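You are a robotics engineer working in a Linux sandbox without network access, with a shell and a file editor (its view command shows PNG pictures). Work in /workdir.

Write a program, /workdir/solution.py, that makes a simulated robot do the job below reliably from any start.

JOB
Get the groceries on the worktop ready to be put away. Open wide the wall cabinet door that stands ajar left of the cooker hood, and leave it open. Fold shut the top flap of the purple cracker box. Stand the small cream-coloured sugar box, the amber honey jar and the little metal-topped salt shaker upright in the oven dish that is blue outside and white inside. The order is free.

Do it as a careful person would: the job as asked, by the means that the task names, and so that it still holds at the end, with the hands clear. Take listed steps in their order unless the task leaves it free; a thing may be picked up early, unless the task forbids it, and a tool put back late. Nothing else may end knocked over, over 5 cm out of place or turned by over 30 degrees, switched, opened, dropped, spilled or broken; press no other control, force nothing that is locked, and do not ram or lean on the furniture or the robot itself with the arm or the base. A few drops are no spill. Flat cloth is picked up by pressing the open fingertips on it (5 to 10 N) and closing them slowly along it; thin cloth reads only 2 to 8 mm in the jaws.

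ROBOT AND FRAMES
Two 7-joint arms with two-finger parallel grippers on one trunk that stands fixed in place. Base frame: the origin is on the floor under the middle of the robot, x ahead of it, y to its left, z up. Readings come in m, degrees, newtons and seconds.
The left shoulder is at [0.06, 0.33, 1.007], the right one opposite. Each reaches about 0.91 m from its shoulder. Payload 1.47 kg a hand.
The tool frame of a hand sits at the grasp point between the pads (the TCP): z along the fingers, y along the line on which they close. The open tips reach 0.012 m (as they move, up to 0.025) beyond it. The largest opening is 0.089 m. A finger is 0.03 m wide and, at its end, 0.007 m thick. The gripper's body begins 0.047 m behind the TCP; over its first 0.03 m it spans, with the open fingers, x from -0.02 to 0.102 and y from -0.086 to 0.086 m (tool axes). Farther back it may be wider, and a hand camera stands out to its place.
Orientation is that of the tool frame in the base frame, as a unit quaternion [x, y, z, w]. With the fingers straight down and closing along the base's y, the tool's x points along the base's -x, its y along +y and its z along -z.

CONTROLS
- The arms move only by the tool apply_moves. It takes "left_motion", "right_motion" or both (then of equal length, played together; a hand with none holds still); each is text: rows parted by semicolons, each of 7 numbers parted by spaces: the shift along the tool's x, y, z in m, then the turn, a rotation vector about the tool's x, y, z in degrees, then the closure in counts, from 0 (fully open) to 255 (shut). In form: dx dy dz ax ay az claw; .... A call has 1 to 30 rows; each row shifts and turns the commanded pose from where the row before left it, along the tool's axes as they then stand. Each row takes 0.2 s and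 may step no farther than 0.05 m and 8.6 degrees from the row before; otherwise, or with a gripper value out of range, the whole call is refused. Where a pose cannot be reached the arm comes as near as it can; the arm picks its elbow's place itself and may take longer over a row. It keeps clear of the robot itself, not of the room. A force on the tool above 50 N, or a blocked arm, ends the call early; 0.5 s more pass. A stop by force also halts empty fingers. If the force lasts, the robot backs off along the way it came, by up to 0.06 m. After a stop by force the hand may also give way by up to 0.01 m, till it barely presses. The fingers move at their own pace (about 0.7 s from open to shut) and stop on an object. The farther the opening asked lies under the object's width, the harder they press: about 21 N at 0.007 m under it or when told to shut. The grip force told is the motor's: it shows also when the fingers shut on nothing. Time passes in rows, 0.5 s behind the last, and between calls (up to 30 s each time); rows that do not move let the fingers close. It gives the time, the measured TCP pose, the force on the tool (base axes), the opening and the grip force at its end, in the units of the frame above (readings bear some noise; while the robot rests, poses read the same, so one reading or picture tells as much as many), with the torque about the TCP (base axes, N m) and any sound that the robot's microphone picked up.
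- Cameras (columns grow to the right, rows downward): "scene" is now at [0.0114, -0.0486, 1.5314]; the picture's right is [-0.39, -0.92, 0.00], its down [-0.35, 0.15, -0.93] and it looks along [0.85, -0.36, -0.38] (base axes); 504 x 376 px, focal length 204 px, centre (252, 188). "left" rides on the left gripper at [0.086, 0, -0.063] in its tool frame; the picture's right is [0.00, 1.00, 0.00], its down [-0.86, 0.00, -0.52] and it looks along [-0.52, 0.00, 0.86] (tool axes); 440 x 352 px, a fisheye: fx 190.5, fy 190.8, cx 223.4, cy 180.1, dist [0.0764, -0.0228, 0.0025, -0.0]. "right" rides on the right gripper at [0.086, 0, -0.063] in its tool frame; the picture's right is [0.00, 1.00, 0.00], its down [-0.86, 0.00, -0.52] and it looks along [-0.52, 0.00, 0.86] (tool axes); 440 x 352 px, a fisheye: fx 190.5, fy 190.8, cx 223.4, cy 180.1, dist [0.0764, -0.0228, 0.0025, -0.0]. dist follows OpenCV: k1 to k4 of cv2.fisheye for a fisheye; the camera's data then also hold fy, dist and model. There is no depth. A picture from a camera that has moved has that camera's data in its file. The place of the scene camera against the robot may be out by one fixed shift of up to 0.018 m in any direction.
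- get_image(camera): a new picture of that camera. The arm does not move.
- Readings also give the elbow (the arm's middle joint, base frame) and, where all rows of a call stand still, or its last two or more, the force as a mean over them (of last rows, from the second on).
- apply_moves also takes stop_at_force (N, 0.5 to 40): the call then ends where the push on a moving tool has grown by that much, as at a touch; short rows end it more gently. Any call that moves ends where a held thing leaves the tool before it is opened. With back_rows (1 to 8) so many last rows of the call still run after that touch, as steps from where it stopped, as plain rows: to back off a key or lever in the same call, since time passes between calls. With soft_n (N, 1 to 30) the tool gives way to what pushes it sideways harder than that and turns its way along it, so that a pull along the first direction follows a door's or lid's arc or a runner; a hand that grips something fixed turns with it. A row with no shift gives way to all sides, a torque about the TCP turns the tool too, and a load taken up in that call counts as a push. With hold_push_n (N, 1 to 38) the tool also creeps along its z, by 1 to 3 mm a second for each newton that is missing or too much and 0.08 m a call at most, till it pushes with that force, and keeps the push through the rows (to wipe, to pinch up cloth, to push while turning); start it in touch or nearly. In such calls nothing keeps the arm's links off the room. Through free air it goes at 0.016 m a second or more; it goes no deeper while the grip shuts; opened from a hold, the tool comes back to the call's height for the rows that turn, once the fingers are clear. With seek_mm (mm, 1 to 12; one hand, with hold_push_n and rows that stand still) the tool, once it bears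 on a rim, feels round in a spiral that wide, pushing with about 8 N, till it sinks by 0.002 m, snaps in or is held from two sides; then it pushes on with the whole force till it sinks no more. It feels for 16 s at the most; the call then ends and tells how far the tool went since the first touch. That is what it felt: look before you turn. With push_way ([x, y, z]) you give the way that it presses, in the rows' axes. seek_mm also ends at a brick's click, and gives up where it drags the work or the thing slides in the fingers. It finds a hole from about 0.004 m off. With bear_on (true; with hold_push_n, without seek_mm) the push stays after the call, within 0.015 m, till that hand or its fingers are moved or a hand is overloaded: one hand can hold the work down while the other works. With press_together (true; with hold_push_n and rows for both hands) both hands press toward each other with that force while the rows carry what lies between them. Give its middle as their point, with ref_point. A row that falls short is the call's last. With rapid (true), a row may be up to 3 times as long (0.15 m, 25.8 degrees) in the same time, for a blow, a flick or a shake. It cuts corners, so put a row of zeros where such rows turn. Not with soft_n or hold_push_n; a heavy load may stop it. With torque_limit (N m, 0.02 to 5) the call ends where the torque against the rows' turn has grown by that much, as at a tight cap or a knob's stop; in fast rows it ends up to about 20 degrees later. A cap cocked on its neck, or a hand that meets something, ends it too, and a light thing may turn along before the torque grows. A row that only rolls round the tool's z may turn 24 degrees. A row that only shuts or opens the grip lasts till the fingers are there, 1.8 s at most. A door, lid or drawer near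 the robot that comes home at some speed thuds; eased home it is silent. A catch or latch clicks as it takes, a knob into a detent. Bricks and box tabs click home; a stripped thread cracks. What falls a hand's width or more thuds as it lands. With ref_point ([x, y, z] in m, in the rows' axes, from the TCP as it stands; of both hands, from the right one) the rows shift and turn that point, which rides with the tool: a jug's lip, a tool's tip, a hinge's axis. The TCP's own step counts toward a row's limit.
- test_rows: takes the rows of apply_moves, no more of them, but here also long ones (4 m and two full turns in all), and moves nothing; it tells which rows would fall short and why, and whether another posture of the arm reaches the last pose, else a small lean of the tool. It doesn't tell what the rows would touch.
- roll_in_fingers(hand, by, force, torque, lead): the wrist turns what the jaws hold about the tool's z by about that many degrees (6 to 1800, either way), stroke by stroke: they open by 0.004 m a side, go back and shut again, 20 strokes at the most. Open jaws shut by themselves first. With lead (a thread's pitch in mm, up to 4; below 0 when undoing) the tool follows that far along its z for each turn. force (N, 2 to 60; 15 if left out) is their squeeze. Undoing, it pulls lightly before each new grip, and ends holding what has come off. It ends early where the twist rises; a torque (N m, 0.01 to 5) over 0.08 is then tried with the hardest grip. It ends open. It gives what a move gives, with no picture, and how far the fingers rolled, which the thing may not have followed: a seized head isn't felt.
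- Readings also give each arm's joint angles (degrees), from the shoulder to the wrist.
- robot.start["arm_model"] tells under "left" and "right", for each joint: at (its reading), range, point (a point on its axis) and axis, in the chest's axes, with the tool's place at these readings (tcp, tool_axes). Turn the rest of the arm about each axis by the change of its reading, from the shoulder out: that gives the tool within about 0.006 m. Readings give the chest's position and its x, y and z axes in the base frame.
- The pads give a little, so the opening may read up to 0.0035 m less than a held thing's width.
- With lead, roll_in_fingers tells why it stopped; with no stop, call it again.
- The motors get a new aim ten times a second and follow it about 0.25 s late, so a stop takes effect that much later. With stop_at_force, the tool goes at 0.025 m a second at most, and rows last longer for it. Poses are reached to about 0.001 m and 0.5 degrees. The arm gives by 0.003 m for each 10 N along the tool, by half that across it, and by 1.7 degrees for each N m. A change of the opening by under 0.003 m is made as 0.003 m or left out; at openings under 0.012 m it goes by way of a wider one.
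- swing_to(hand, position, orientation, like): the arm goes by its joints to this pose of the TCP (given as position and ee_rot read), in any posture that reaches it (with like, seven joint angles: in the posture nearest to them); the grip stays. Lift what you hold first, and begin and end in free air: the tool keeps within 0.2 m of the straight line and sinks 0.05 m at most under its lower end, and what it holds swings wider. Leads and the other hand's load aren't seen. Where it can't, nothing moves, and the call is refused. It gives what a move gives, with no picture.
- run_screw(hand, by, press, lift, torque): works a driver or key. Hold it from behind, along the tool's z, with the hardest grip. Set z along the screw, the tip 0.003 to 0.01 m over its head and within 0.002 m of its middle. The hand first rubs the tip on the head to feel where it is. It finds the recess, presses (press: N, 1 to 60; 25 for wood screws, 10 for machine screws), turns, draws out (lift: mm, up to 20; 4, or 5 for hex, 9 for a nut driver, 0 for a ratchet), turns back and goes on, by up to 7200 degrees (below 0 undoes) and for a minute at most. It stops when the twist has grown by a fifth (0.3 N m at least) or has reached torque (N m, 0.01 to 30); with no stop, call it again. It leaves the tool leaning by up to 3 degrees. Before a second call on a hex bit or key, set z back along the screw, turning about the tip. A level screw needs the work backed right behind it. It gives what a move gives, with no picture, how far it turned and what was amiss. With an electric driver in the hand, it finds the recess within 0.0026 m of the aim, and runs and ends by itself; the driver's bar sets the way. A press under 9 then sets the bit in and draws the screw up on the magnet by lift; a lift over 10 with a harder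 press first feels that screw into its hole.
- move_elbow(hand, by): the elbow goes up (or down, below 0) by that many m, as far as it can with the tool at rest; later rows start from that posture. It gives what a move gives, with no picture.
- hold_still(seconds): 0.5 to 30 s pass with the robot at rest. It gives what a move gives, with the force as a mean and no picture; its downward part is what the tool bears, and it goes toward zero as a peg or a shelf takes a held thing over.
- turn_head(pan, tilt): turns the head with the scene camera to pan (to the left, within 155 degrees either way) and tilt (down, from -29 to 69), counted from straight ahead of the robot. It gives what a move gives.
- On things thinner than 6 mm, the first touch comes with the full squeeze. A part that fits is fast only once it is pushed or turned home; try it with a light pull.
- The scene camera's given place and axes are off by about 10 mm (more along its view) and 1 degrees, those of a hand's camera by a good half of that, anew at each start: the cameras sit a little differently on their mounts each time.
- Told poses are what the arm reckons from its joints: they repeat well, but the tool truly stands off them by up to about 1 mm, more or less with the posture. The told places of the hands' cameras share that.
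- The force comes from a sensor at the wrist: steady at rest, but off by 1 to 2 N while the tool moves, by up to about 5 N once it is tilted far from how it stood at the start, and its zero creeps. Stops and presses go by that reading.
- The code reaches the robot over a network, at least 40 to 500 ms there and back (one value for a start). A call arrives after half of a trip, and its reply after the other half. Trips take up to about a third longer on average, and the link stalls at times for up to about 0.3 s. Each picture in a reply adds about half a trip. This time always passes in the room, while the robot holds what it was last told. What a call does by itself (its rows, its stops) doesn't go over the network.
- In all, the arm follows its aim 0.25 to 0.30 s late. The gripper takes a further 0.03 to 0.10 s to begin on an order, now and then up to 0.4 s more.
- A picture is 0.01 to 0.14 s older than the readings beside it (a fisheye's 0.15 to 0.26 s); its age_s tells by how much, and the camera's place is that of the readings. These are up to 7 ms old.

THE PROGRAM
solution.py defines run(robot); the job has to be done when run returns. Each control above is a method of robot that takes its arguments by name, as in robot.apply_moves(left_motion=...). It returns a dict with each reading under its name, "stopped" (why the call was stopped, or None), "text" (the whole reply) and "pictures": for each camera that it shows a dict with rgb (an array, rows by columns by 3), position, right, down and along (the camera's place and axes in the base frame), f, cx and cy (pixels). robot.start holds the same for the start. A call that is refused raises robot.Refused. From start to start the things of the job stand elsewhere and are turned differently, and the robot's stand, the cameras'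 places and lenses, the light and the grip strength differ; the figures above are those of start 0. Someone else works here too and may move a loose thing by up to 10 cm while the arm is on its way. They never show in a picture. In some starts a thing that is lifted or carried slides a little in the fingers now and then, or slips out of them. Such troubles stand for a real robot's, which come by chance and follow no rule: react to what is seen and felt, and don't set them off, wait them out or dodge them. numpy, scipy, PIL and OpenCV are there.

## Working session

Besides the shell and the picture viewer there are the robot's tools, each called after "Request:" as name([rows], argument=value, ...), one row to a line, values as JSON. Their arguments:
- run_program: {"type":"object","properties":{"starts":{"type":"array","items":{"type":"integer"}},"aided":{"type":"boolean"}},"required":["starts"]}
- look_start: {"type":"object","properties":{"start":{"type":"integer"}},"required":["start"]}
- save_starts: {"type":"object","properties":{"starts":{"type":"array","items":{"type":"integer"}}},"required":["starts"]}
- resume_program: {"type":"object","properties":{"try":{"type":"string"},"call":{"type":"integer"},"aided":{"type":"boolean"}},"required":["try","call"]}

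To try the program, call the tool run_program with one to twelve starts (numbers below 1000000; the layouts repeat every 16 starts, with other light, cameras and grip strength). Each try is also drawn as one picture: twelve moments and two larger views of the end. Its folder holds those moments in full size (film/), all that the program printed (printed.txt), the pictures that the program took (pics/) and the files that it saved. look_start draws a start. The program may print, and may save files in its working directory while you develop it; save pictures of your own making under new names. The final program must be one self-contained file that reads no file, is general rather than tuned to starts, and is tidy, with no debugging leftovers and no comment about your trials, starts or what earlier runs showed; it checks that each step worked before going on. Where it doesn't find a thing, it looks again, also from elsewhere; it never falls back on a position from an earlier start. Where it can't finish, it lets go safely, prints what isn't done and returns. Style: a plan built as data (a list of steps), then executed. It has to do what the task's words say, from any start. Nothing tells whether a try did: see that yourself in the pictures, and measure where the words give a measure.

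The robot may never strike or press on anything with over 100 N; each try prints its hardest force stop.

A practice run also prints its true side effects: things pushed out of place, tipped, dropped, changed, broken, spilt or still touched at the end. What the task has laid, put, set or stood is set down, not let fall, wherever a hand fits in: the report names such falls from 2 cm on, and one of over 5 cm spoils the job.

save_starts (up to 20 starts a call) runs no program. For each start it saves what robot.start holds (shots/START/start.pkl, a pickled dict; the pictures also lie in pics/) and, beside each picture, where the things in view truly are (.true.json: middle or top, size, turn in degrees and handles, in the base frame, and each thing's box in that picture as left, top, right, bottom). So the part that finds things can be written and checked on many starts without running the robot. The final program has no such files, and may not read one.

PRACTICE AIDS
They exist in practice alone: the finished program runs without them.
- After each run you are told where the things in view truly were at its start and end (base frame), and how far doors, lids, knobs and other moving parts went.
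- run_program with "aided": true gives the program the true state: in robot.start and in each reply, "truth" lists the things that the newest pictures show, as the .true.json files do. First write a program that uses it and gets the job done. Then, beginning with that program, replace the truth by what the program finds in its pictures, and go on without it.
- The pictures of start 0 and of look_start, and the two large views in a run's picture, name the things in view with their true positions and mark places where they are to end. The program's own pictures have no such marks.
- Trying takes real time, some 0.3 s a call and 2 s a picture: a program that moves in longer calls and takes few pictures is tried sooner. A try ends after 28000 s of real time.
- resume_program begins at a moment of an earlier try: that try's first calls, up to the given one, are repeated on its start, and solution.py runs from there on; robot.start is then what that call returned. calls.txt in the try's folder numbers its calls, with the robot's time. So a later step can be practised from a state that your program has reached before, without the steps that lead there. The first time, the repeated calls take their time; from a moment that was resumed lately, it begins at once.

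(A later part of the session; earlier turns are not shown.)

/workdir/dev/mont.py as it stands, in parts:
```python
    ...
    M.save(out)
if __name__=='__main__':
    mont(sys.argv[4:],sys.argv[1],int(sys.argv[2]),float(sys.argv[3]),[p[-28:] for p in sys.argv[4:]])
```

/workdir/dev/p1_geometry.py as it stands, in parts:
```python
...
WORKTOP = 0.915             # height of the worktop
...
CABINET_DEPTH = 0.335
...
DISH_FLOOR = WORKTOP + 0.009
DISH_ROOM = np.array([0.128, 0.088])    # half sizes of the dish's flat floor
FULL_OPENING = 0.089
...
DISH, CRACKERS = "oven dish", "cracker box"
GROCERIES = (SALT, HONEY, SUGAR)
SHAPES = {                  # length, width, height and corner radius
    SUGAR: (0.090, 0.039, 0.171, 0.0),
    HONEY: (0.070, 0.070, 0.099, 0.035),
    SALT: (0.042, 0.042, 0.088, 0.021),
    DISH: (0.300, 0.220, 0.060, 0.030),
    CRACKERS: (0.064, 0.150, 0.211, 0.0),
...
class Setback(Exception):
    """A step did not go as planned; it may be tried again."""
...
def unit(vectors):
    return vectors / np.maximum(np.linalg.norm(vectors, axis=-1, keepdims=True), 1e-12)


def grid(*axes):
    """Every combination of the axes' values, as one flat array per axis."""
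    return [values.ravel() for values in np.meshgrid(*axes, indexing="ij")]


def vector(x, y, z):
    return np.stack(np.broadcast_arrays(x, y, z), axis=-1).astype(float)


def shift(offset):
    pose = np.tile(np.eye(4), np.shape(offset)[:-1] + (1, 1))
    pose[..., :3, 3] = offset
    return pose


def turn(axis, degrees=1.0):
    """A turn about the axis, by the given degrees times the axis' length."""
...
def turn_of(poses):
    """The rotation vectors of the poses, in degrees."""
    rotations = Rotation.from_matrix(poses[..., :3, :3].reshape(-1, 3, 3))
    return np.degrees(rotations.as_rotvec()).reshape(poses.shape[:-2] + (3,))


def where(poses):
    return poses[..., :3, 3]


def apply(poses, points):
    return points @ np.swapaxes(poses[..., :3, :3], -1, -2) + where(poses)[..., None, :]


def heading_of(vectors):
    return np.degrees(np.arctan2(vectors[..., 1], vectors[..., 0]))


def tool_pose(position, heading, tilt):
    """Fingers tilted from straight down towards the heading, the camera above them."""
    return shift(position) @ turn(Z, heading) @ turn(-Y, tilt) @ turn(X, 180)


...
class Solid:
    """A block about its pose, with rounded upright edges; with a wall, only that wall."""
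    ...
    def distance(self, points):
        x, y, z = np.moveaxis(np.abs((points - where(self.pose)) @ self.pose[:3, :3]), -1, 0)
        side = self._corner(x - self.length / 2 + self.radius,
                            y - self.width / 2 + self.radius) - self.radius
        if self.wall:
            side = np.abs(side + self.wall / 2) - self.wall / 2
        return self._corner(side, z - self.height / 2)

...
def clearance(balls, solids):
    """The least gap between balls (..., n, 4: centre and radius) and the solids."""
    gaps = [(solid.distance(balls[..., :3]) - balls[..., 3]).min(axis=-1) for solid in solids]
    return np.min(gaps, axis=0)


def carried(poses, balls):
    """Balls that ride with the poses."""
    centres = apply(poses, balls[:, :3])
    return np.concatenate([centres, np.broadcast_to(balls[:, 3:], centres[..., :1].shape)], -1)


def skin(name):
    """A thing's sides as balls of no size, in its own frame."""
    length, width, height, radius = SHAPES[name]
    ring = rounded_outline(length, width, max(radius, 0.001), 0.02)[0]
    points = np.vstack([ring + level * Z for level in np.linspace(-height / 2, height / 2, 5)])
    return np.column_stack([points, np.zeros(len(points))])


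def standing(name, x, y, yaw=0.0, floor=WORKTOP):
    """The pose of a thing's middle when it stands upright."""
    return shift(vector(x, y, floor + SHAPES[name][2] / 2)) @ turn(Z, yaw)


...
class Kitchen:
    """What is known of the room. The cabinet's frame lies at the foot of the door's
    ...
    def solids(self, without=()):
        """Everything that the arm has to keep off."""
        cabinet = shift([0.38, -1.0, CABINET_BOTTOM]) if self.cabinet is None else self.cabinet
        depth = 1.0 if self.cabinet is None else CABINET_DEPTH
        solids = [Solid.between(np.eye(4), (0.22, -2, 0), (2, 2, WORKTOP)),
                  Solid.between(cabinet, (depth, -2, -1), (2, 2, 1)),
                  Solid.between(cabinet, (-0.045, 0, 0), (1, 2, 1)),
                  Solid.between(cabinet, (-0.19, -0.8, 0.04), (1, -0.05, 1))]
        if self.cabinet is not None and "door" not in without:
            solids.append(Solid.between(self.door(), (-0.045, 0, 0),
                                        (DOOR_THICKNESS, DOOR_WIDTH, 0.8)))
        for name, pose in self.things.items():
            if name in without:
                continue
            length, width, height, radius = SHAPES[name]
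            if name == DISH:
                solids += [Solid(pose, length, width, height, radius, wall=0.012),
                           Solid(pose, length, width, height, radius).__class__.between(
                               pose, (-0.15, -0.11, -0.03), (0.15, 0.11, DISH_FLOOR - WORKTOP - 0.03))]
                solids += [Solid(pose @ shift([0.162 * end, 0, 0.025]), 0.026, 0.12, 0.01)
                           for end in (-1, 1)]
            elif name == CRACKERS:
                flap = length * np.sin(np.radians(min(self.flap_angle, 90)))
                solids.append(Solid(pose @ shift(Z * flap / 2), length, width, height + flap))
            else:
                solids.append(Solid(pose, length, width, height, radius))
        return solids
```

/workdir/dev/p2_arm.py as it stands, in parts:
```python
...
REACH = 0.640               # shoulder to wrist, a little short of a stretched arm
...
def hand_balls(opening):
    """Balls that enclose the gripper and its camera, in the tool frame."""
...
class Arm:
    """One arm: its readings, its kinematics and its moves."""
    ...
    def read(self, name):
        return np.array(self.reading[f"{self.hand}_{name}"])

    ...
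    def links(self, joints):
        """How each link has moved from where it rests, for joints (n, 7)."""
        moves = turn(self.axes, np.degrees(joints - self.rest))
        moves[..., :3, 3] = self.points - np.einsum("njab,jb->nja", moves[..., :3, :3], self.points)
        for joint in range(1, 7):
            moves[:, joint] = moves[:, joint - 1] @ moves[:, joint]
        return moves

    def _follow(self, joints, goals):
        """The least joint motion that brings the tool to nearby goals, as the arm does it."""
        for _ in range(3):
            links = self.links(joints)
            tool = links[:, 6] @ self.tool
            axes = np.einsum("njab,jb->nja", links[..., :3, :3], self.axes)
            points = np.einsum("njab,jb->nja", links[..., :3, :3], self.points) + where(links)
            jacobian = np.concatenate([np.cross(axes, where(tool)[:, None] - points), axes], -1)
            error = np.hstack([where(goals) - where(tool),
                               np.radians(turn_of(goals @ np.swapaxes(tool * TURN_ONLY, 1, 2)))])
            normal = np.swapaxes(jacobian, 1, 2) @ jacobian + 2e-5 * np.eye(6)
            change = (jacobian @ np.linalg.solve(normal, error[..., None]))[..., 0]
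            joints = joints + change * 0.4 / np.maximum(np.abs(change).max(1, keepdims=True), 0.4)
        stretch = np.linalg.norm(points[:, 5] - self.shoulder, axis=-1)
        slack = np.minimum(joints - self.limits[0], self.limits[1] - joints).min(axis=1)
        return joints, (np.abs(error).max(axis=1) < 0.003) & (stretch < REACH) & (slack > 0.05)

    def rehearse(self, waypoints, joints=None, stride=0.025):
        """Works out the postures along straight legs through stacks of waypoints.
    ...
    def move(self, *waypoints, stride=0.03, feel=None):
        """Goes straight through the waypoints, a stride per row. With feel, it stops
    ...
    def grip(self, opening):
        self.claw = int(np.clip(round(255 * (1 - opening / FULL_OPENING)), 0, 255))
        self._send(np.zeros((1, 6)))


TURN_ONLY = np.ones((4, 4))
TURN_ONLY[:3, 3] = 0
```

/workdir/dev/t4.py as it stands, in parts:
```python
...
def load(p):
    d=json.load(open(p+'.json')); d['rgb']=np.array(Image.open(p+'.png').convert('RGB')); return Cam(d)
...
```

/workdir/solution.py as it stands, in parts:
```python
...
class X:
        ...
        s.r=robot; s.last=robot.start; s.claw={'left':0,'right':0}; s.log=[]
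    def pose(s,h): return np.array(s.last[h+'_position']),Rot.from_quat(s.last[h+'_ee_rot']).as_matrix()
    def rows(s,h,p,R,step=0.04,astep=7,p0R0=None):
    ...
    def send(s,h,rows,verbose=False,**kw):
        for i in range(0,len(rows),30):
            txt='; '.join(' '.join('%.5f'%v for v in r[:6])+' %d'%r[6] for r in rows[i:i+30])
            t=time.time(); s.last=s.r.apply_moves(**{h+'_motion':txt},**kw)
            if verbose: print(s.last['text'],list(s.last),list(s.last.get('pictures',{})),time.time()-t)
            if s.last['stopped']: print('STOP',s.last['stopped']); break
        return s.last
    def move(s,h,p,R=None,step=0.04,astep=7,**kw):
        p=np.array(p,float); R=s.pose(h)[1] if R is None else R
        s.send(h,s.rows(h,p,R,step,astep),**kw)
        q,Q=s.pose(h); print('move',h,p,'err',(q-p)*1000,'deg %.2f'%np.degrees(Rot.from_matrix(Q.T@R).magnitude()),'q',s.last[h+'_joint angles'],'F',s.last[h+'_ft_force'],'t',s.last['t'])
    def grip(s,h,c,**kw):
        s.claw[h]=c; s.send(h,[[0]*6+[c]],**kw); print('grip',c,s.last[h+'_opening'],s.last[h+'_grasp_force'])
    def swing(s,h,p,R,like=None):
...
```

```bash
cd /workdir; python3 - <<'E'
s=open('dev/p2_arm.py').read()
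s=s.replace("turn_of(goals @ np.swapaxes(tool * TURN_ONLY, 1, 2))","turn_of(goals @ np.linalg.inv(tool))").replace("""

TURN_ONLY = np.ones((4, 4))
TURN_ONLY[:3, 3] = 0
""","")
open('dev/p2_arm.py','w').write(s)
s=open('dev/p1_geometry.py').read()
s=s.replace("""                           Solid(pose, length, width, height, radius).__class__.between(
                               pose, (-0.15, -0.11, -0.03), (0.15, 0.11, DISH_FLOOR - WORKTOP - 0.03))]
""","""                           Solid(pose @ shift(-Z * height / 2), length, width,
                                 2 * (DISH_FLOOR - WORKTOP), radius)]
""")
open('dev/p1_geometry.py','w').write(s)
E
cat > dev/p3_planning.py <<'E'

# -------------------------------------------------------------------- planning

LEAST_GAP, EASY_GAP = 0.006, 0.035
STAND_OFF = 0.09            # from where a grasp is looked at and approached
RELEASE = 0.018             # how much wider than a thing the fingers open to let it go
OVER_RIM = 0.085            # height above the worktop at which a thing enters the dish


def find_route(arm, goal, on_tool, solids, start=None, joints=None):
    """The shortest way to the goal that keeps well clear of the solids, or None."""
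    start = arm.pose if start is None else start

    def detours(pose):
        inward = unit((arm.shoulder - where(pose)) * [1, 1, 0])
        return shift(np.array([0 * Z, 0.04 * Z, 0.09 * Z, 0.15 * Z, -0.09 * pose[:3, 2],
                               0.08 * Z + 0.12 * inward, 0.19 * Z + 0.08 * inward,
                               -0.07 * Z + 0.06 * inward])) @ pose

    first, last = detours(start), detours(goal)
    choices = [grid([0], [0]), grid(range(len(first)), range(len(last)))]
    for (i, j), wanted in zip(choices, (EASY_GAP, LEAST_GAP)):
        ways = np.stack(np.broadcast_arrays(start, first[i], last[j], goal))
        postures, able = arm.rehearse(ways[1:], joints)
        gaps = arm.gaps(postures, on_tool, solids)
        at_start = arm.gaps(np.atleast_2d(arm.joints if joints is None else joints),
                            on_tool, solids)[0]
        able &= gaps.min(axis=0) >= (wanted if len(i) == 1 else min(wanted, at_start - 0.001))
        if able.any():
            tools = where(arm.links(postures.reshape(-1, 7))[:, 6] @ arm.tool)
            strides = np.linalg.norm(np.diff(tools.reshape(*gaps.shape, 3), axis=0), axis=-1)
            crowding = np.maximum(1 - gaps[1:] / EASY_GAP, 0) ** 2
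            cost = (strides * (1 + 40 * crowding)).sum(axis=0)
            way = ways[:, np.argmin(np.where(able, cost, np.inf))]
            return [pose for pose, before in zip(way[1:], way) if not np.allclose(pose, before)]
    return None


def grasps(name):
    """The tool poses, in a thing's own frame, that hold it well, and their tilts."""
    length, _, height, radius = SHAPES[name]
    if radius:
        heading, tilt = grid(np.arange(0, 360, 15), (20, 35, 45, 55, 65))
        top, short = 0.85 * radius, 0.004
    else:
        heading, tilt = grid((0, 180), (-15, 0, 10, 20, 30, 40, 50, 60, 70))
        top, short = length / 2, 0.012 * np.clip(tilt / 30, -1, 1)
    sin, cos = np.abs(np.sin(np.radians(tilt))), np.cos(np.radians(tilt))
    depth = np.minimum((0.042 - (top - np.abs(short)) * sin) / cos, 0.036)
    return turn(Z, heading) @ tool_pose(vector(-short, 0, height / 2 - depth), 0, tilt), tilt


def elbow_room(name, spots, others, farness):
    """For each spot in the dish, the gap that is left between the thing there, the
    walls and the things still to come, which go no farther from the arm than it."""
    def claim(thing):
        return max(SHAPES[thing][0] / 2, SHAPES[thing][1] / 2 + 0.012)

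    def to_walls(thing):
        return (DISH_ROOM - np.abs(spots)).min(axis=1) - SHAPES[thing][1] / 2

    def between(a, b):
        return apart - claim(a) - claim(b)

    apart = np.linalg.norm(spots[:, None] - spots, axis=-1)
    nearer = farness[None] < farness[:, None] + 0.02
    fits = [np.where(nearer, np.minimum(between(name, other), to_walls(other)), -1)
            for other in others]
    if len(others) == 2:
        both = np.minimum(fits[0][:, :, None], fits[1][:, None, :])
        return np.minimum(both, between(*others)).max(axis=(1, 2))
    return fits[0].max(axis=1) if others else np.ones(len(spots))


def in_dish(kitchen, name):
    """Whether the thing stands upright on the dish's floor."""
    pose = np.linalg.inv(kitchen.things[DISH]) @ kitchen.things[name]
    return pose[2, 2] > 0.98 and bool(np.all(np.abs(where(pose)[:2]) < DISH_ROOM))


def places_in_dish(arm, kitchen, name, grasp):
    """Poses for a thing in the dish, and the gap that each leaves."""
    dish = kitchen.things[DISH]
    spots = np.column_stack(grid(np.linspace(-0.1, 0.1, 11), np.linspace(-0.06, 0.06, 7)))
    centres = apply(dish, np.column_stack([spots, np.zeros(len(spots))]))
    outward = (centres - arm.shoulder) * [1, 1, 0]
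    to_come = [other for other in GROCERIES
               if other != name and other in kitchen.things and not in_dish(kitchen, other)]
    room = elbow_room(name, spots, to_come, np.linalg.norm(outward, axis=1))
    spot, aside = grid(range(len(spots)), np.arange(-45, 46, 15))
    yaw = heading_of(outward[spot]) + aside - heading_of(np.cross(Z, grasp[:3, 1]))
    poses = standing(name, centres[spot, 0], centres[spot, 1], yaw, DISH_FLOOR)
    outline = apply(np.linalg.inv(dish) @ poses, skin(name)[:, :3])
    to_walls = (DISH_ROOM - np.abs(outline[..., :2])).min(axis=(1, 2))
    gap = np.minimum(to_walls, room[spot] + 0.015)
    return poses, np.where(to_walls > 0, gap, -1) - np.abs(aside) * 5e-5


def places_on_worktop(arm, kitchen, name, grasp):
    """Poses within easy reach, for a thing that cannot go to the dish in one grasp."""
    front = kitchen.cabinet @ shift([CABINET_DEPTH - 0.55, 0, 0])
    centres = apply(front, vector(*grid(np.arange(0, 0.31, 0.05), np.arange(0.15, 0.6, 0.05)), 0))
    outward = (centres - arm.shoulder) * [1, 1, 0]
    yaw = heading_of(outward) - heading_of(np.cross(Z, grasp[:3, 1]))
    gap = Solid(kitchen.things[DISH], *SHAPES[DISH][:2], 9).distance(centres) - 0.08
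    comfort = 0.03 - 0.1 * np.abs(np.linalg.norm(outward, axis=1) - 0.52)
    return standing(name, centres[:, 0], centres[:, 1], yaw), np.minimum(gap, comfort)


def above(place, name):
    """From where a thing is lowered to its place."""
    return shift(Z * (WORKTOP + OVER_RIM + SHAPES[name][2] / 2 - place[..., 2, 3:])) @ place


def best_place(arm, kitchen, name, grasp, places, joints=None):
    """The best of the places that the hand can set a thing down at: its worth and pose."""
    poses, worth = places(arm, kitchen, name, grasp)
    solids = kitchen.solids(without=[name])
    hand = hand_balls(SHAPES[name][1] + RELEASE)
    worth = np.minimum(worth, clearance(carried(poses @ grasp, hand), solids))
    neighbours = [Solid(kitchen.things[other], *SHAPES[other]) for other in (*GROCERIES, CRACKERS)
                  if other != name and other in kitchen.things]
    if neighbours:
        worth = np.minimum(worth, clearance(carried(poses, skin(name)), neighbours))
    tools, hover = poses @ grasp, above(poses, name) @ grasp
    flange = where(hover) - 0.247 * hover[:, :3, 2] - arm.shoulder
    worth[np.linalg.norm(flange, axis=1) > REACH + 0.076] = -1
    for some in np.array_split(np.argsort(-worth)[:160], 4):
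        some = some[worth[some] > LEAST_GAP]
        if len(some) == 0:
            break
        there, able = arm.rehearse([hover[some]], joints, stride=0.06)
        down, able_down = arm.rehearse([tools[some], tools[some] @ shift(-STAND_OFF * Z)], there[-1])
        gaps = np.minimum(worth[some], arm.gaps(down, hand, solids).min(axis=0))
        gaps[~(able & able_down)] = -1
        if gaps.max() > LEAST_GAP:
            return gaps.max(), poses[some[np.argmax(gaps)]]
    return -1, None


@dataclass
class Transfer:
    """How a thing is to be taken, and among which places it is to be set down."""
    grasp: np.ndarray
    places: callable
    worth: float


def plan_transfer(arm, kitchen, name, places):
    """The best way to take a thing such that it can be set down too, or None."""
    holds, tilts = grasps(name)
    tools = kitchen.things[name] @ holds
    solids = kitchen.solids(without=[name])
    hand = hand_balls(FULL_OPENING)
    outward = unit((where(kitchen.things[name]) - arm.shoulder) * [1, 1, 0])
    aside = np.degrees(np.arccos(np.clip(np.cross(Z, tools[:, :3, 1]) @ outward, -1, 1)))
    usable = ((np.abs(tools[:, 2, 1]) < 0.14) & (aside < 150)
              & (clearance(carried(tools, hand), solids) > LEAST_GAP / 2))
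    if not usable.any():
        return None
    holds, tilts, tools, aside = holds[usable], tilts[usable], tools[usable], aside[usable]
    there, able = arm.rehearse([tools @ shift(-STAND_OFF * Z)], stride=0.06)
    onward, able_onward = arm.rehearse([tools, shift(0.05 * Z) @ tools], there[-1])
    gaps = arm.gaps(np.vstack([there[-1:], onward]), hand, solids[1:]).min(axis=0)
    gaps = np.minimum(gaps, arm.gaps(onward, hand, solids[:1]).min(axis=0) + 0.012)
    able &= able_onward & (gaps > LEAST_GAP)
    ease = np.where(able, np.minimum(gaps, EASY_GAP) - aside * 4e-5, -1)
    best = None
    for tilt in np.unique(tilts[able]):
        pick = np.argmax(np.where(tilts == tilt, ease, -2))
        gap, _ = best_place(arm, kitchen, name, holds[pick], places, onward[-1, pick])
        worth = min(ease[pick], gap) + 0.2 * (ease[pick] + min(gap, EASY_GAP)) - abs(tilt - 35) * 1e-4
        if gap > 0 and (best is None or worth > best.worth):
            best = Transfer(holds[pick], places, worth)
    return best

E
cat > dev/p5_steps_aided.py <<'E'

# ----------------------------------------------------------------- aided steps
import pickle, time
np.set_printoptions(precision=4, suppress=True, linewidth=200)
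DOOR = 'middle wall cabinet right door'
SURVEY = {
    "right": [((0.42, -0.52, 1.24), -12, 58), ((0.56, -0.33, 1.22), 0, 66), ((0.48, -0.14, 1.27), 28, 52)],
    "left": [((0.36, 0.36, 1.28), -10, 52), ((0.42, 0.16, 1.29), -35, 58), ((0.50, 0.42, 1.28), -25, 62)],
}
DOOR_LOOKS = [((0.40, -0.22, 1.33), -15, 118), ((0.36, -0.38, 1.34), -15, 122), ((0.36, -0.55, 1.34), -10, 122)]

class Job:
    def __init__(self, robot):
        self.robot, self.kitchen = robot, Kitchen()
        self.arms = {h: Arm(robot, h) for h in ("left", "right")}
        self.record = []
        self.take_truth(robot.start)
        for h in ("left", "right", "scene"):
            self.record.append(dict(tag='start', cam=h, pic=robot.start['pictures'][h], truth=robot.start['truth'], tool=self.arms[h].pose if h != 'scene' else None, opening=0.089))

    def take_truth(self, reply):
        for t in reply["truth"]:
            n = t["name"]
            if n in SHAPES:
                old = self.kitchen.things.get(n)
                p = standing(n, *t["centre"][:2], t["yaw"] + (90 if n == CRACKERS else 0), t["foot_top_z"][0])
                if old is not None and np.linalg.norm(where(old) - where(p)) > 0.004 or t['tilt'] > 3:
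                    print('   truth moved', n, where(old), '->', t['centre'], t['yaw'], 'tilt', t['tilt'])
                self.kitchen.things[n] = p
            elif n == DOOR:
                self.kitchen.cabinet, self.kitchen.door_angle = shift(t["pivot"]), t["now"]
            elif n == "cracker box flap":
                self.kitchen.flap_angle = t["now"]

    def look(self, arm, tag):
        r = self.robot.get_image(camera=arm.hand)
        self.take_truth(r)
        self.record.append(dict(tag=tag, cam=arm.hand, pic=r['pictures'].get(arm.hand), truth=r['truth'], tool=arm.pose, opening=arm.opening))

    def go(self, arm, goal, on_tool=None, without=(), stride=0.035):
        on_tool = hand_balls(arm.opening) if on_tool is None else on_tool
        way = find_route(arm, goal, on_tool, self.kitchen.solids(without))
        if way is None:
            raise Setback("no clear way")
        arm.move(*way, stride=stride)

    def survey(self):
        for hand, side in (("right", -1), ("left", 1)):
            arm = self.arms[hand]
            arm.move(tool_pose([0.33, 0.33 * side, 1.24], 0, 0) @ turn(Z, 120 * side),
                     tool_pose([0.36, 0.33 * side, 1.27], 0, 25) @ turn(Z, 50 * side), stride=0.04)
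            for look in SURVEY[hand]:
                arm.move(tool_pose(*look), stride=0.04)
                self.look(arm, 'survey')
            if hand == 'right':
                for look in DOOR_LOOKS:
                    arm.move(tool_pose(*look), stride=0.04)
                    self.look(arm, 'door')
                arm.move(tool_pose([0.45, -0.36, 1.24], 0, 55))

    def fold(self):
        arm = self.arms["left"]
        arm.grip(0)
        def poses():
            box = self.kitchen.things[CRACKERS] @ shift([0.032, 0, 0.1055])
            hand = tool_pose([0, 0, 0], 0, 35) @ shift([0.015, 0, -0.025])
            return lambda a, up=0: box @ shift(0.046 * vector(-np.cos(np.radians(a)), 0, np.sin(np.radians(a))) + Z * up) @ hand
        self.go(arm, poses()(60, 0.09)); self.look(arm, 'flap')
        at = poses()
        arm.move(at(100, 0.04), at(100, 0.004), *[at(a, 0.004) for a in (80, 60, 40, 20, 8)], stride=0.006)
        print('flap touch', arm.move(at(0, -0.012), stride=0.0015, feel=4), where(arm.pose) - where(at(0)), arm.read('ft_force'))
        arm.move(at(0, 0.03), at(60, 0.09), stride=0.015); self.look(arm, 'flap shut')
        self.go(arm, tool_pose([0.36, 0.33, 1.28], -20, 55)); self.look(arm, 'flap shut')

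    def stand(self, name, transfer):
        arm, k = self.arms["right"], self.kitchen
        grasp = transfer.grasp
        for _ in range(4):
            before = k.things[name]
            self.go(arm, before @ grasp @ shift(-(STAND_OFF) * Z)); self.look(arm, 'pre ' + name)
            if np.linalg.norm(where(before) - where(k.things[name])) < 0.01:
                arm.move(before @ grasp @ shift(-0.045 * Z), stride=0.015); self.look(arm, 'near ' + name)
            if np.linalg.norm(where(before) - where(k.things[name])) < 0.01:
                break
            arm.move(before @ grasp @ shift(-STAND_OFF * Z))
            raise Setback('moved')
        tool = k.things[name] @ grasp
        if arm.move(tool, stride=0.005, feel=6): raise Setback('touch')
        self.look(arm, 'at ' + name)
        arm.grip(0); print('  grip', arm.opening, arm.read('grasp_force'), arm.read('ft_force'))
        self.look(arm, 'grip ' + name)
        arm.move(shift(0.02 * Z) @ tool, stride=0.007); print('  lifted', arm.opening, arm.read('ft_force'), arm.read('moment'))
        self.look(arm, 'lift ' + name)
        held = np.vstack([hand_balls(arm.opening), carried(np.linalg.inv(grasp), skin(name))])
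        for _ in range(3):
            dish = k.things[DISH]
            gap, place = best_place(arm, k, name, grasp, transfer.places)
            print('  place', gap, where(place))
            self.go(arm, above(place, name) @ grasp, held, [name], stride=0.018)
            print('  carried', arm.opening, arm.read('ft_force'), arm.read('moment'))
            self.look(arm, 'over ' + name)
            if np.linalg.norm(where(dish) - where(k.things[DISH])) < 0.005: break
        t = arm.move(shift(0.03 * Z) @ place @ grasp, stride=0.005, feel=5) or arm.move(shift(-0.012 * Z) @ place @ grasp, stride=0.002, feel=3.5)
        print('  down', t, where(arm.pose) - where(place @ grasp), arm.read('ft_force'))
        arm.grip(SHAPES[name][1] + RELEASE); print('  open', arm.opening)
        arm.move(arm.pose @ shift(-STAND_OFF * Z), stride=0.012)
        self.look(arm, 'after ' + name)
        arm.grip(FULL_OPENING)

    def door(self):
        arm, k = self.arms["right"], self.kitchen
        self.go(arm, tool_pose([0.45, -0.33, 1.25], 0, 70))
        arm.grip(0)
        def at(a, behind, z):
            return k.door(a) @ tool_pose([behind, 0.35, z], -90 + np.interp(a, [29, 100], [0, -30]), 135)
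        a0 = k.door_angle
        self.go(arm, at(a0, 0.07, -0.06)); self.look(arm, 'door near')
        arm.move(at(a0, 0.07, 0.015), stride=0.01)
        arm.move(*[at(a, 0.03, 0.015) for a in np.linspace(a0, 90, 12)], stride=0.005, feel=8)
        print('door', arm.move(*[at(a, 0.03, 0.015) for a in (95, 100, 105)], stride=0.002, feel=4), arm.read('ft_force'))
        arm.move(at(90, 0.06, 0.015), at(90, 0.06, -0.06), stride=0.015); self.look(arm, 'door open')
        for look in DOOR_LOOKS[1::-1]:
            self.go(arm, tool_pose(*look)); self.look(arm, 'door open')
        arm.grip(FULL_OPENING)
        for look in SURVEY['right'][1:]:
            self.go(arm, tool_pose(*look)); self.look(arm, 'end')

def run(robot):
    job = Job(robot); k = job.kitchen; arm = job.arms['right']
    try:
        job.survey()
        job.fold()
        for _ in range(7):
            left = [n for n in GROCERIES if not in_dish(k, n)]
            if not left: break
            for n in left:
                t0 = time.time(); tr = plan_transfer(arm, k, n, places_in_dish)
                print(n, 'plan %.1fs' % (time.time() - t0), tr and (round(tr.worth, 4), (k.things[n] @ tr.grasp)[:3, 2]))
                if tr and (tr.worth > 0.012 or n == left[-1]): break
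            try:
                job.stand(n, tr)
            except Setback as e:
                print('SETBACK', e, arm.reading['text'][-300:]); job.look(arm, 'setback')
                if 'moved' not in str(e):
                    job.robot.hold_still(seconds=2); job.look(arm, 'setback'); arm.grip(FULL_OPENING); job.look(arm, 'setback')
                    job.go(arm, tool_pose(*SURVEY['right'][1])); job.look(arm, 'setback')
                    if max(t.get('tilt', 0) for t in job.record[-1]['truth']) > 10: break
        job.door()
    finally:
        pickle.dump(job.record, open('record.pkl', 'wb'))
E
cat > dev/fake.py <<'E'
"""Kinematic stand-in for the robot, with true places, for trying the planner."""
import pickle, json, sys, numpy as np, os
sys.path.insert(0,'/workdir')
import solution as S
def layout(s):
    d={}
    for c in('scene','left','right'):
        for t in json.load(open(f'/workdir/shots/{s}/pics/000_{c}.true.json'))['things']: d[t['name']]=t
    return d
class Fake:
    class Refused(Exception): pass
    def __init__(s,things):
        s.start=pickle.load(open('/workdir/shots/0/start.pkl','rb')); s.T=things; s.start['truth']=list(things.values())
        s.arm={h:S.Arm(s,h) for h in('left','right')}; s.q={h:a.rest[None].copy() for h,a in s.arm.items()}
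        s.cmd={h:a.tool.copy() for h,a in s.arm.items()}; s.open={'left':0.089,'right':0.089}; s.held=None; s.t=0; s.mingap=1
    def reply(s,stopped=None):
        r={'stopped':stopped,'text':'','truth':list(s.T.values()),'pictures':{},'t':s.t}
        for h,a in s.arm.items():
            p=(a.links(s.q[h])[:,6]@a.tool)[0]
            r.update({h+'_position':p[:3,3],h+'_ee_rot':S.Rotation.from_matrix(p[:3,:3]).as_quat(),h+'_joint angles':np.degrees(s.q[h][0]),h+'_opening':s.open[h],h+'_grasp_force':0,h+'_ft_force':[0,0,0],h+'_moment':[0,0,0]})
        return r
    def get_image(s,camera): return s.reply()
    def hold_still(s,seconds): return s.reply()
    def apply_moves(s,stop_at_force=None,**kw):
        (k,txt),=kw.items(); h=k.split('_')[0]; a=s.arm[h]
        rows=[list(map(float,r.split())) for r in txt.split(';')]; assert len(rows)<=30
        for r in rows:
            assert np.linalg.norm(r[:3])<=0.05 and np.linalg.norm(r[3:6])<=8.6
            s.t+=0.2; new=s.cmd[h]@S.shift(r[:3])@S.turn(np.array(r[3:6]))
            q,ok=a._follow(s.q[h],new[None])
            if not ok[0]:
                S.REACH+=0.008; q,ok=a._follow(s.q[h],new[None]); S.REACH-=0.008
            if not ok[0]: print('   FAKE: falls short',np.degrees(q[0]).round()); return s.reply()
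            s.q[h]=q; s.cmd[h]=new; w=0.089*(1-r[6]/255)
            if h=='right':
                if s.held is None and w<0.01:
                    for n in S.GROCERIES:
                        t=s.T[n]
                        if np.linalg.norm(np.array(t['centre'][:2])-new[:2,3])<0.02 and new[2,3]<t['foot_top_z'][1]:
                            s.held=(n,np.linalg.inv(new)@S.standing(n,*t['centre'][:2],t['yaw'],t['foot_top_z'][0]))
                if s.held:
                    n,g=s.held; p=new@g; hh=S.SHAPES[n][2]/2
                    s.T[n]=dict(s.T[n],centre=list(p[:3,3]),yaw=float(S.heading_of(p[:3,0])),foot_top_z=[p[2,3]-hh,p[2,3]+hh])
                    if w>S.SHAPES[n][1]: s.held=None
                    else:
                        w=S.SHAPES[n][1]; s.open[h]=w
                        if stop_at_force and p[2,3]-hh<S.DISH_FLOOR and (new[:3,:3]@r[:3])[2]<0: return s.reply('force')
            s.open[h]=w
        return s.reply()
if __name__=='__main__':
    os.chdir('/tmp')
    for st in sys.argv[1:]:
        print('=====',st)
        try: S.run(Fake(layout(int(st))))
        except S.Setback as e: print('FAILED',e)
E
cat dev/p1_geometry.py dev/p2_arm.py dev/p3_planning.py dev/p5_steps_aided.py > solution.py; time python3 dev/fake.py 0 7 11 2>&1 | grep -v "truth moved"
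```

```text
===== 0
flap touch False [-0.    -0.    -0.012] [0 0 0]
salt shaker plan 0.3s (np.float64(0.0326), array([ 0.8667, -0.265 , -0.4226]))
  grip 0.042 0 [0 0 0]
  lifted 0.042 [0 0 0] [0 0 0]
  place 0.025433757127042156 [ 0.7765 -0.1133  0.968 ]
  carried 0.042 [0 0 0] [0 0 0]
  down True [-0.     0.    -0.002] [0 0 0]
  open 0.06003137254901961
honey jar plan 0.5s (np.float64(0.0352), array([ 0.5714,  0.05  , -0.8192]))
  grip 0.07 0 [0 0 0]
  lifted 0.07 [0 0 0] [0 0 0]
  place 0.023499999999999997 [ 0.6812 -0.063   0.9735]
  carried 0.07 [0 0 0] [0 0 0]
  down True [-0.0001 -0.     -0.0001] [0 0 0]
  open 0.08795294117647058
sugar box plan 0.4s (np.float64(0.0207), array([ 0.246 ,  0.2376, -0.9397]))
  grip 0.039 0 [0 0 0]
  lifted 0.039 [0 0 0] [0 0 0]
  place 0.008885248491074423 [ 0.6948 -0.1248  1.0095]
  carried 0.039 [0 0 0] [0 0 0]
  down True [ 0.      0.     -0.0004] [0 0 0]
  open 0.05689019607843136
   FAKE: falls short [ 113.   18. -109.  100.   23.   56.  -14.]
FAILED the right arm fell short of its goal
===== 7
flap touch False [ 0.      0.     -0.0121] [0 0 0]
salt shaker plan 0.2s None
honey jar plan 0.6s (np.float64(0.0387), array([ 0.7834,  0.2395, -0.5736]))
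  grip 0.07 0 [0 0 0]
  lifted 0.07 [0 0 0] [0 0 0]
  place 0.024687656746416473 [0.6637 0.0806 0.9735]
  carried 0.07 [0 0 0] [0 0 0]
  down True [ 0.0001 -0.     -0.0005] [0 0 0]
  open 0.08795294117647058
salt shaker plan 0.2s (np.float64(0.0162), array([ 0.7164, -0.3971, -0.5736]))
  grip 0.042 0 [0 0 0]
  lifted 0.042 [0 0 0] [0 0 0]
  place 0.010721819517408186 [0.5644 0.1041 0.968 ]
  carried 0.042 [0 0 0] [0 0 0]
  down True [ 0.      0.     -0.0001] [0 0 0]
  open 0.06003137254901961
sugar box plan 0.3s (np.float64(0.0302), array([ 0.4636, -0.1873, -0.866 ]))
  grip 0.039 0 [0 0 0]
  lifted 0.039 [0 0 0] [0 0 0]
  place 0.019876520973781342 [0.5816 0.0234 1.0095]
  carried 0.039 [0 0 0] [0 0 0]
  down True [-0.0001  0.     -0.0005] [0 0 0]
  open 0.05689019607843136
   FAKE: falls short [-134.   63.  140.  128. -173.   51.  110.]
FAILED the right arm fell short of its goal
===== 11
flap touch False [-0.     0.    -0.012] [0 0 0]
salt shaker plan 0.1s None
honey jar plan 0.4s (np.float64(0.0236), array([ 0.8461,  0.3248, -0.4226]))
  grip 0.07 0 [0 0 0]
  lifted 0.07 [0 0 0] [0 0 0]
  place 0.01627594166102596 [0.8393 0.0896 0.9735]
  carried 0.07 [0 0 0] [0 0 0]
  down True [ 0.0001  0.     -0.    ] [0 0 0]
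  open 0.08795294117647058
salt shaker plan 0.4s (np.float64(0.0346), array([ 0.1867, -0.5423, -0.8192]))
  grip 0.042 0 [0 0 0]
  lifted 0.042 [0 0 0] [0 0 0]
  place 0.023499999999999997 [0.781  0.0313 0.968 ]
  carried 0.042 [0 0 0] [0 0 0]
  down True [-0.      0.     -0.0001] [0 0 0]
  open 0.06003137254901961
sugar box plan 0.3s (np.float64(0.0296), array([ 0.3594, -0.5329, -0.766 ]))
  grip 0.039 0 [0 0 0]
  lifted 0.039 [0 0 0] [0 0 0]
  place 0.019531815154785147 [0.733  0.0724 1.0095]
  carried 0.039 [0 0 0] [0 0 0]
  down True [ 0.     0.    -0.002] [0 0 0]
  open 0.05689019607843136
   FAKE: falls short [   6.  -62.  -23.  134. -172.   35.  139.]
FAILED the right arm fell short of its goal
real	0m12.271s
user	0m11.427s
sys	0m0.478s
```

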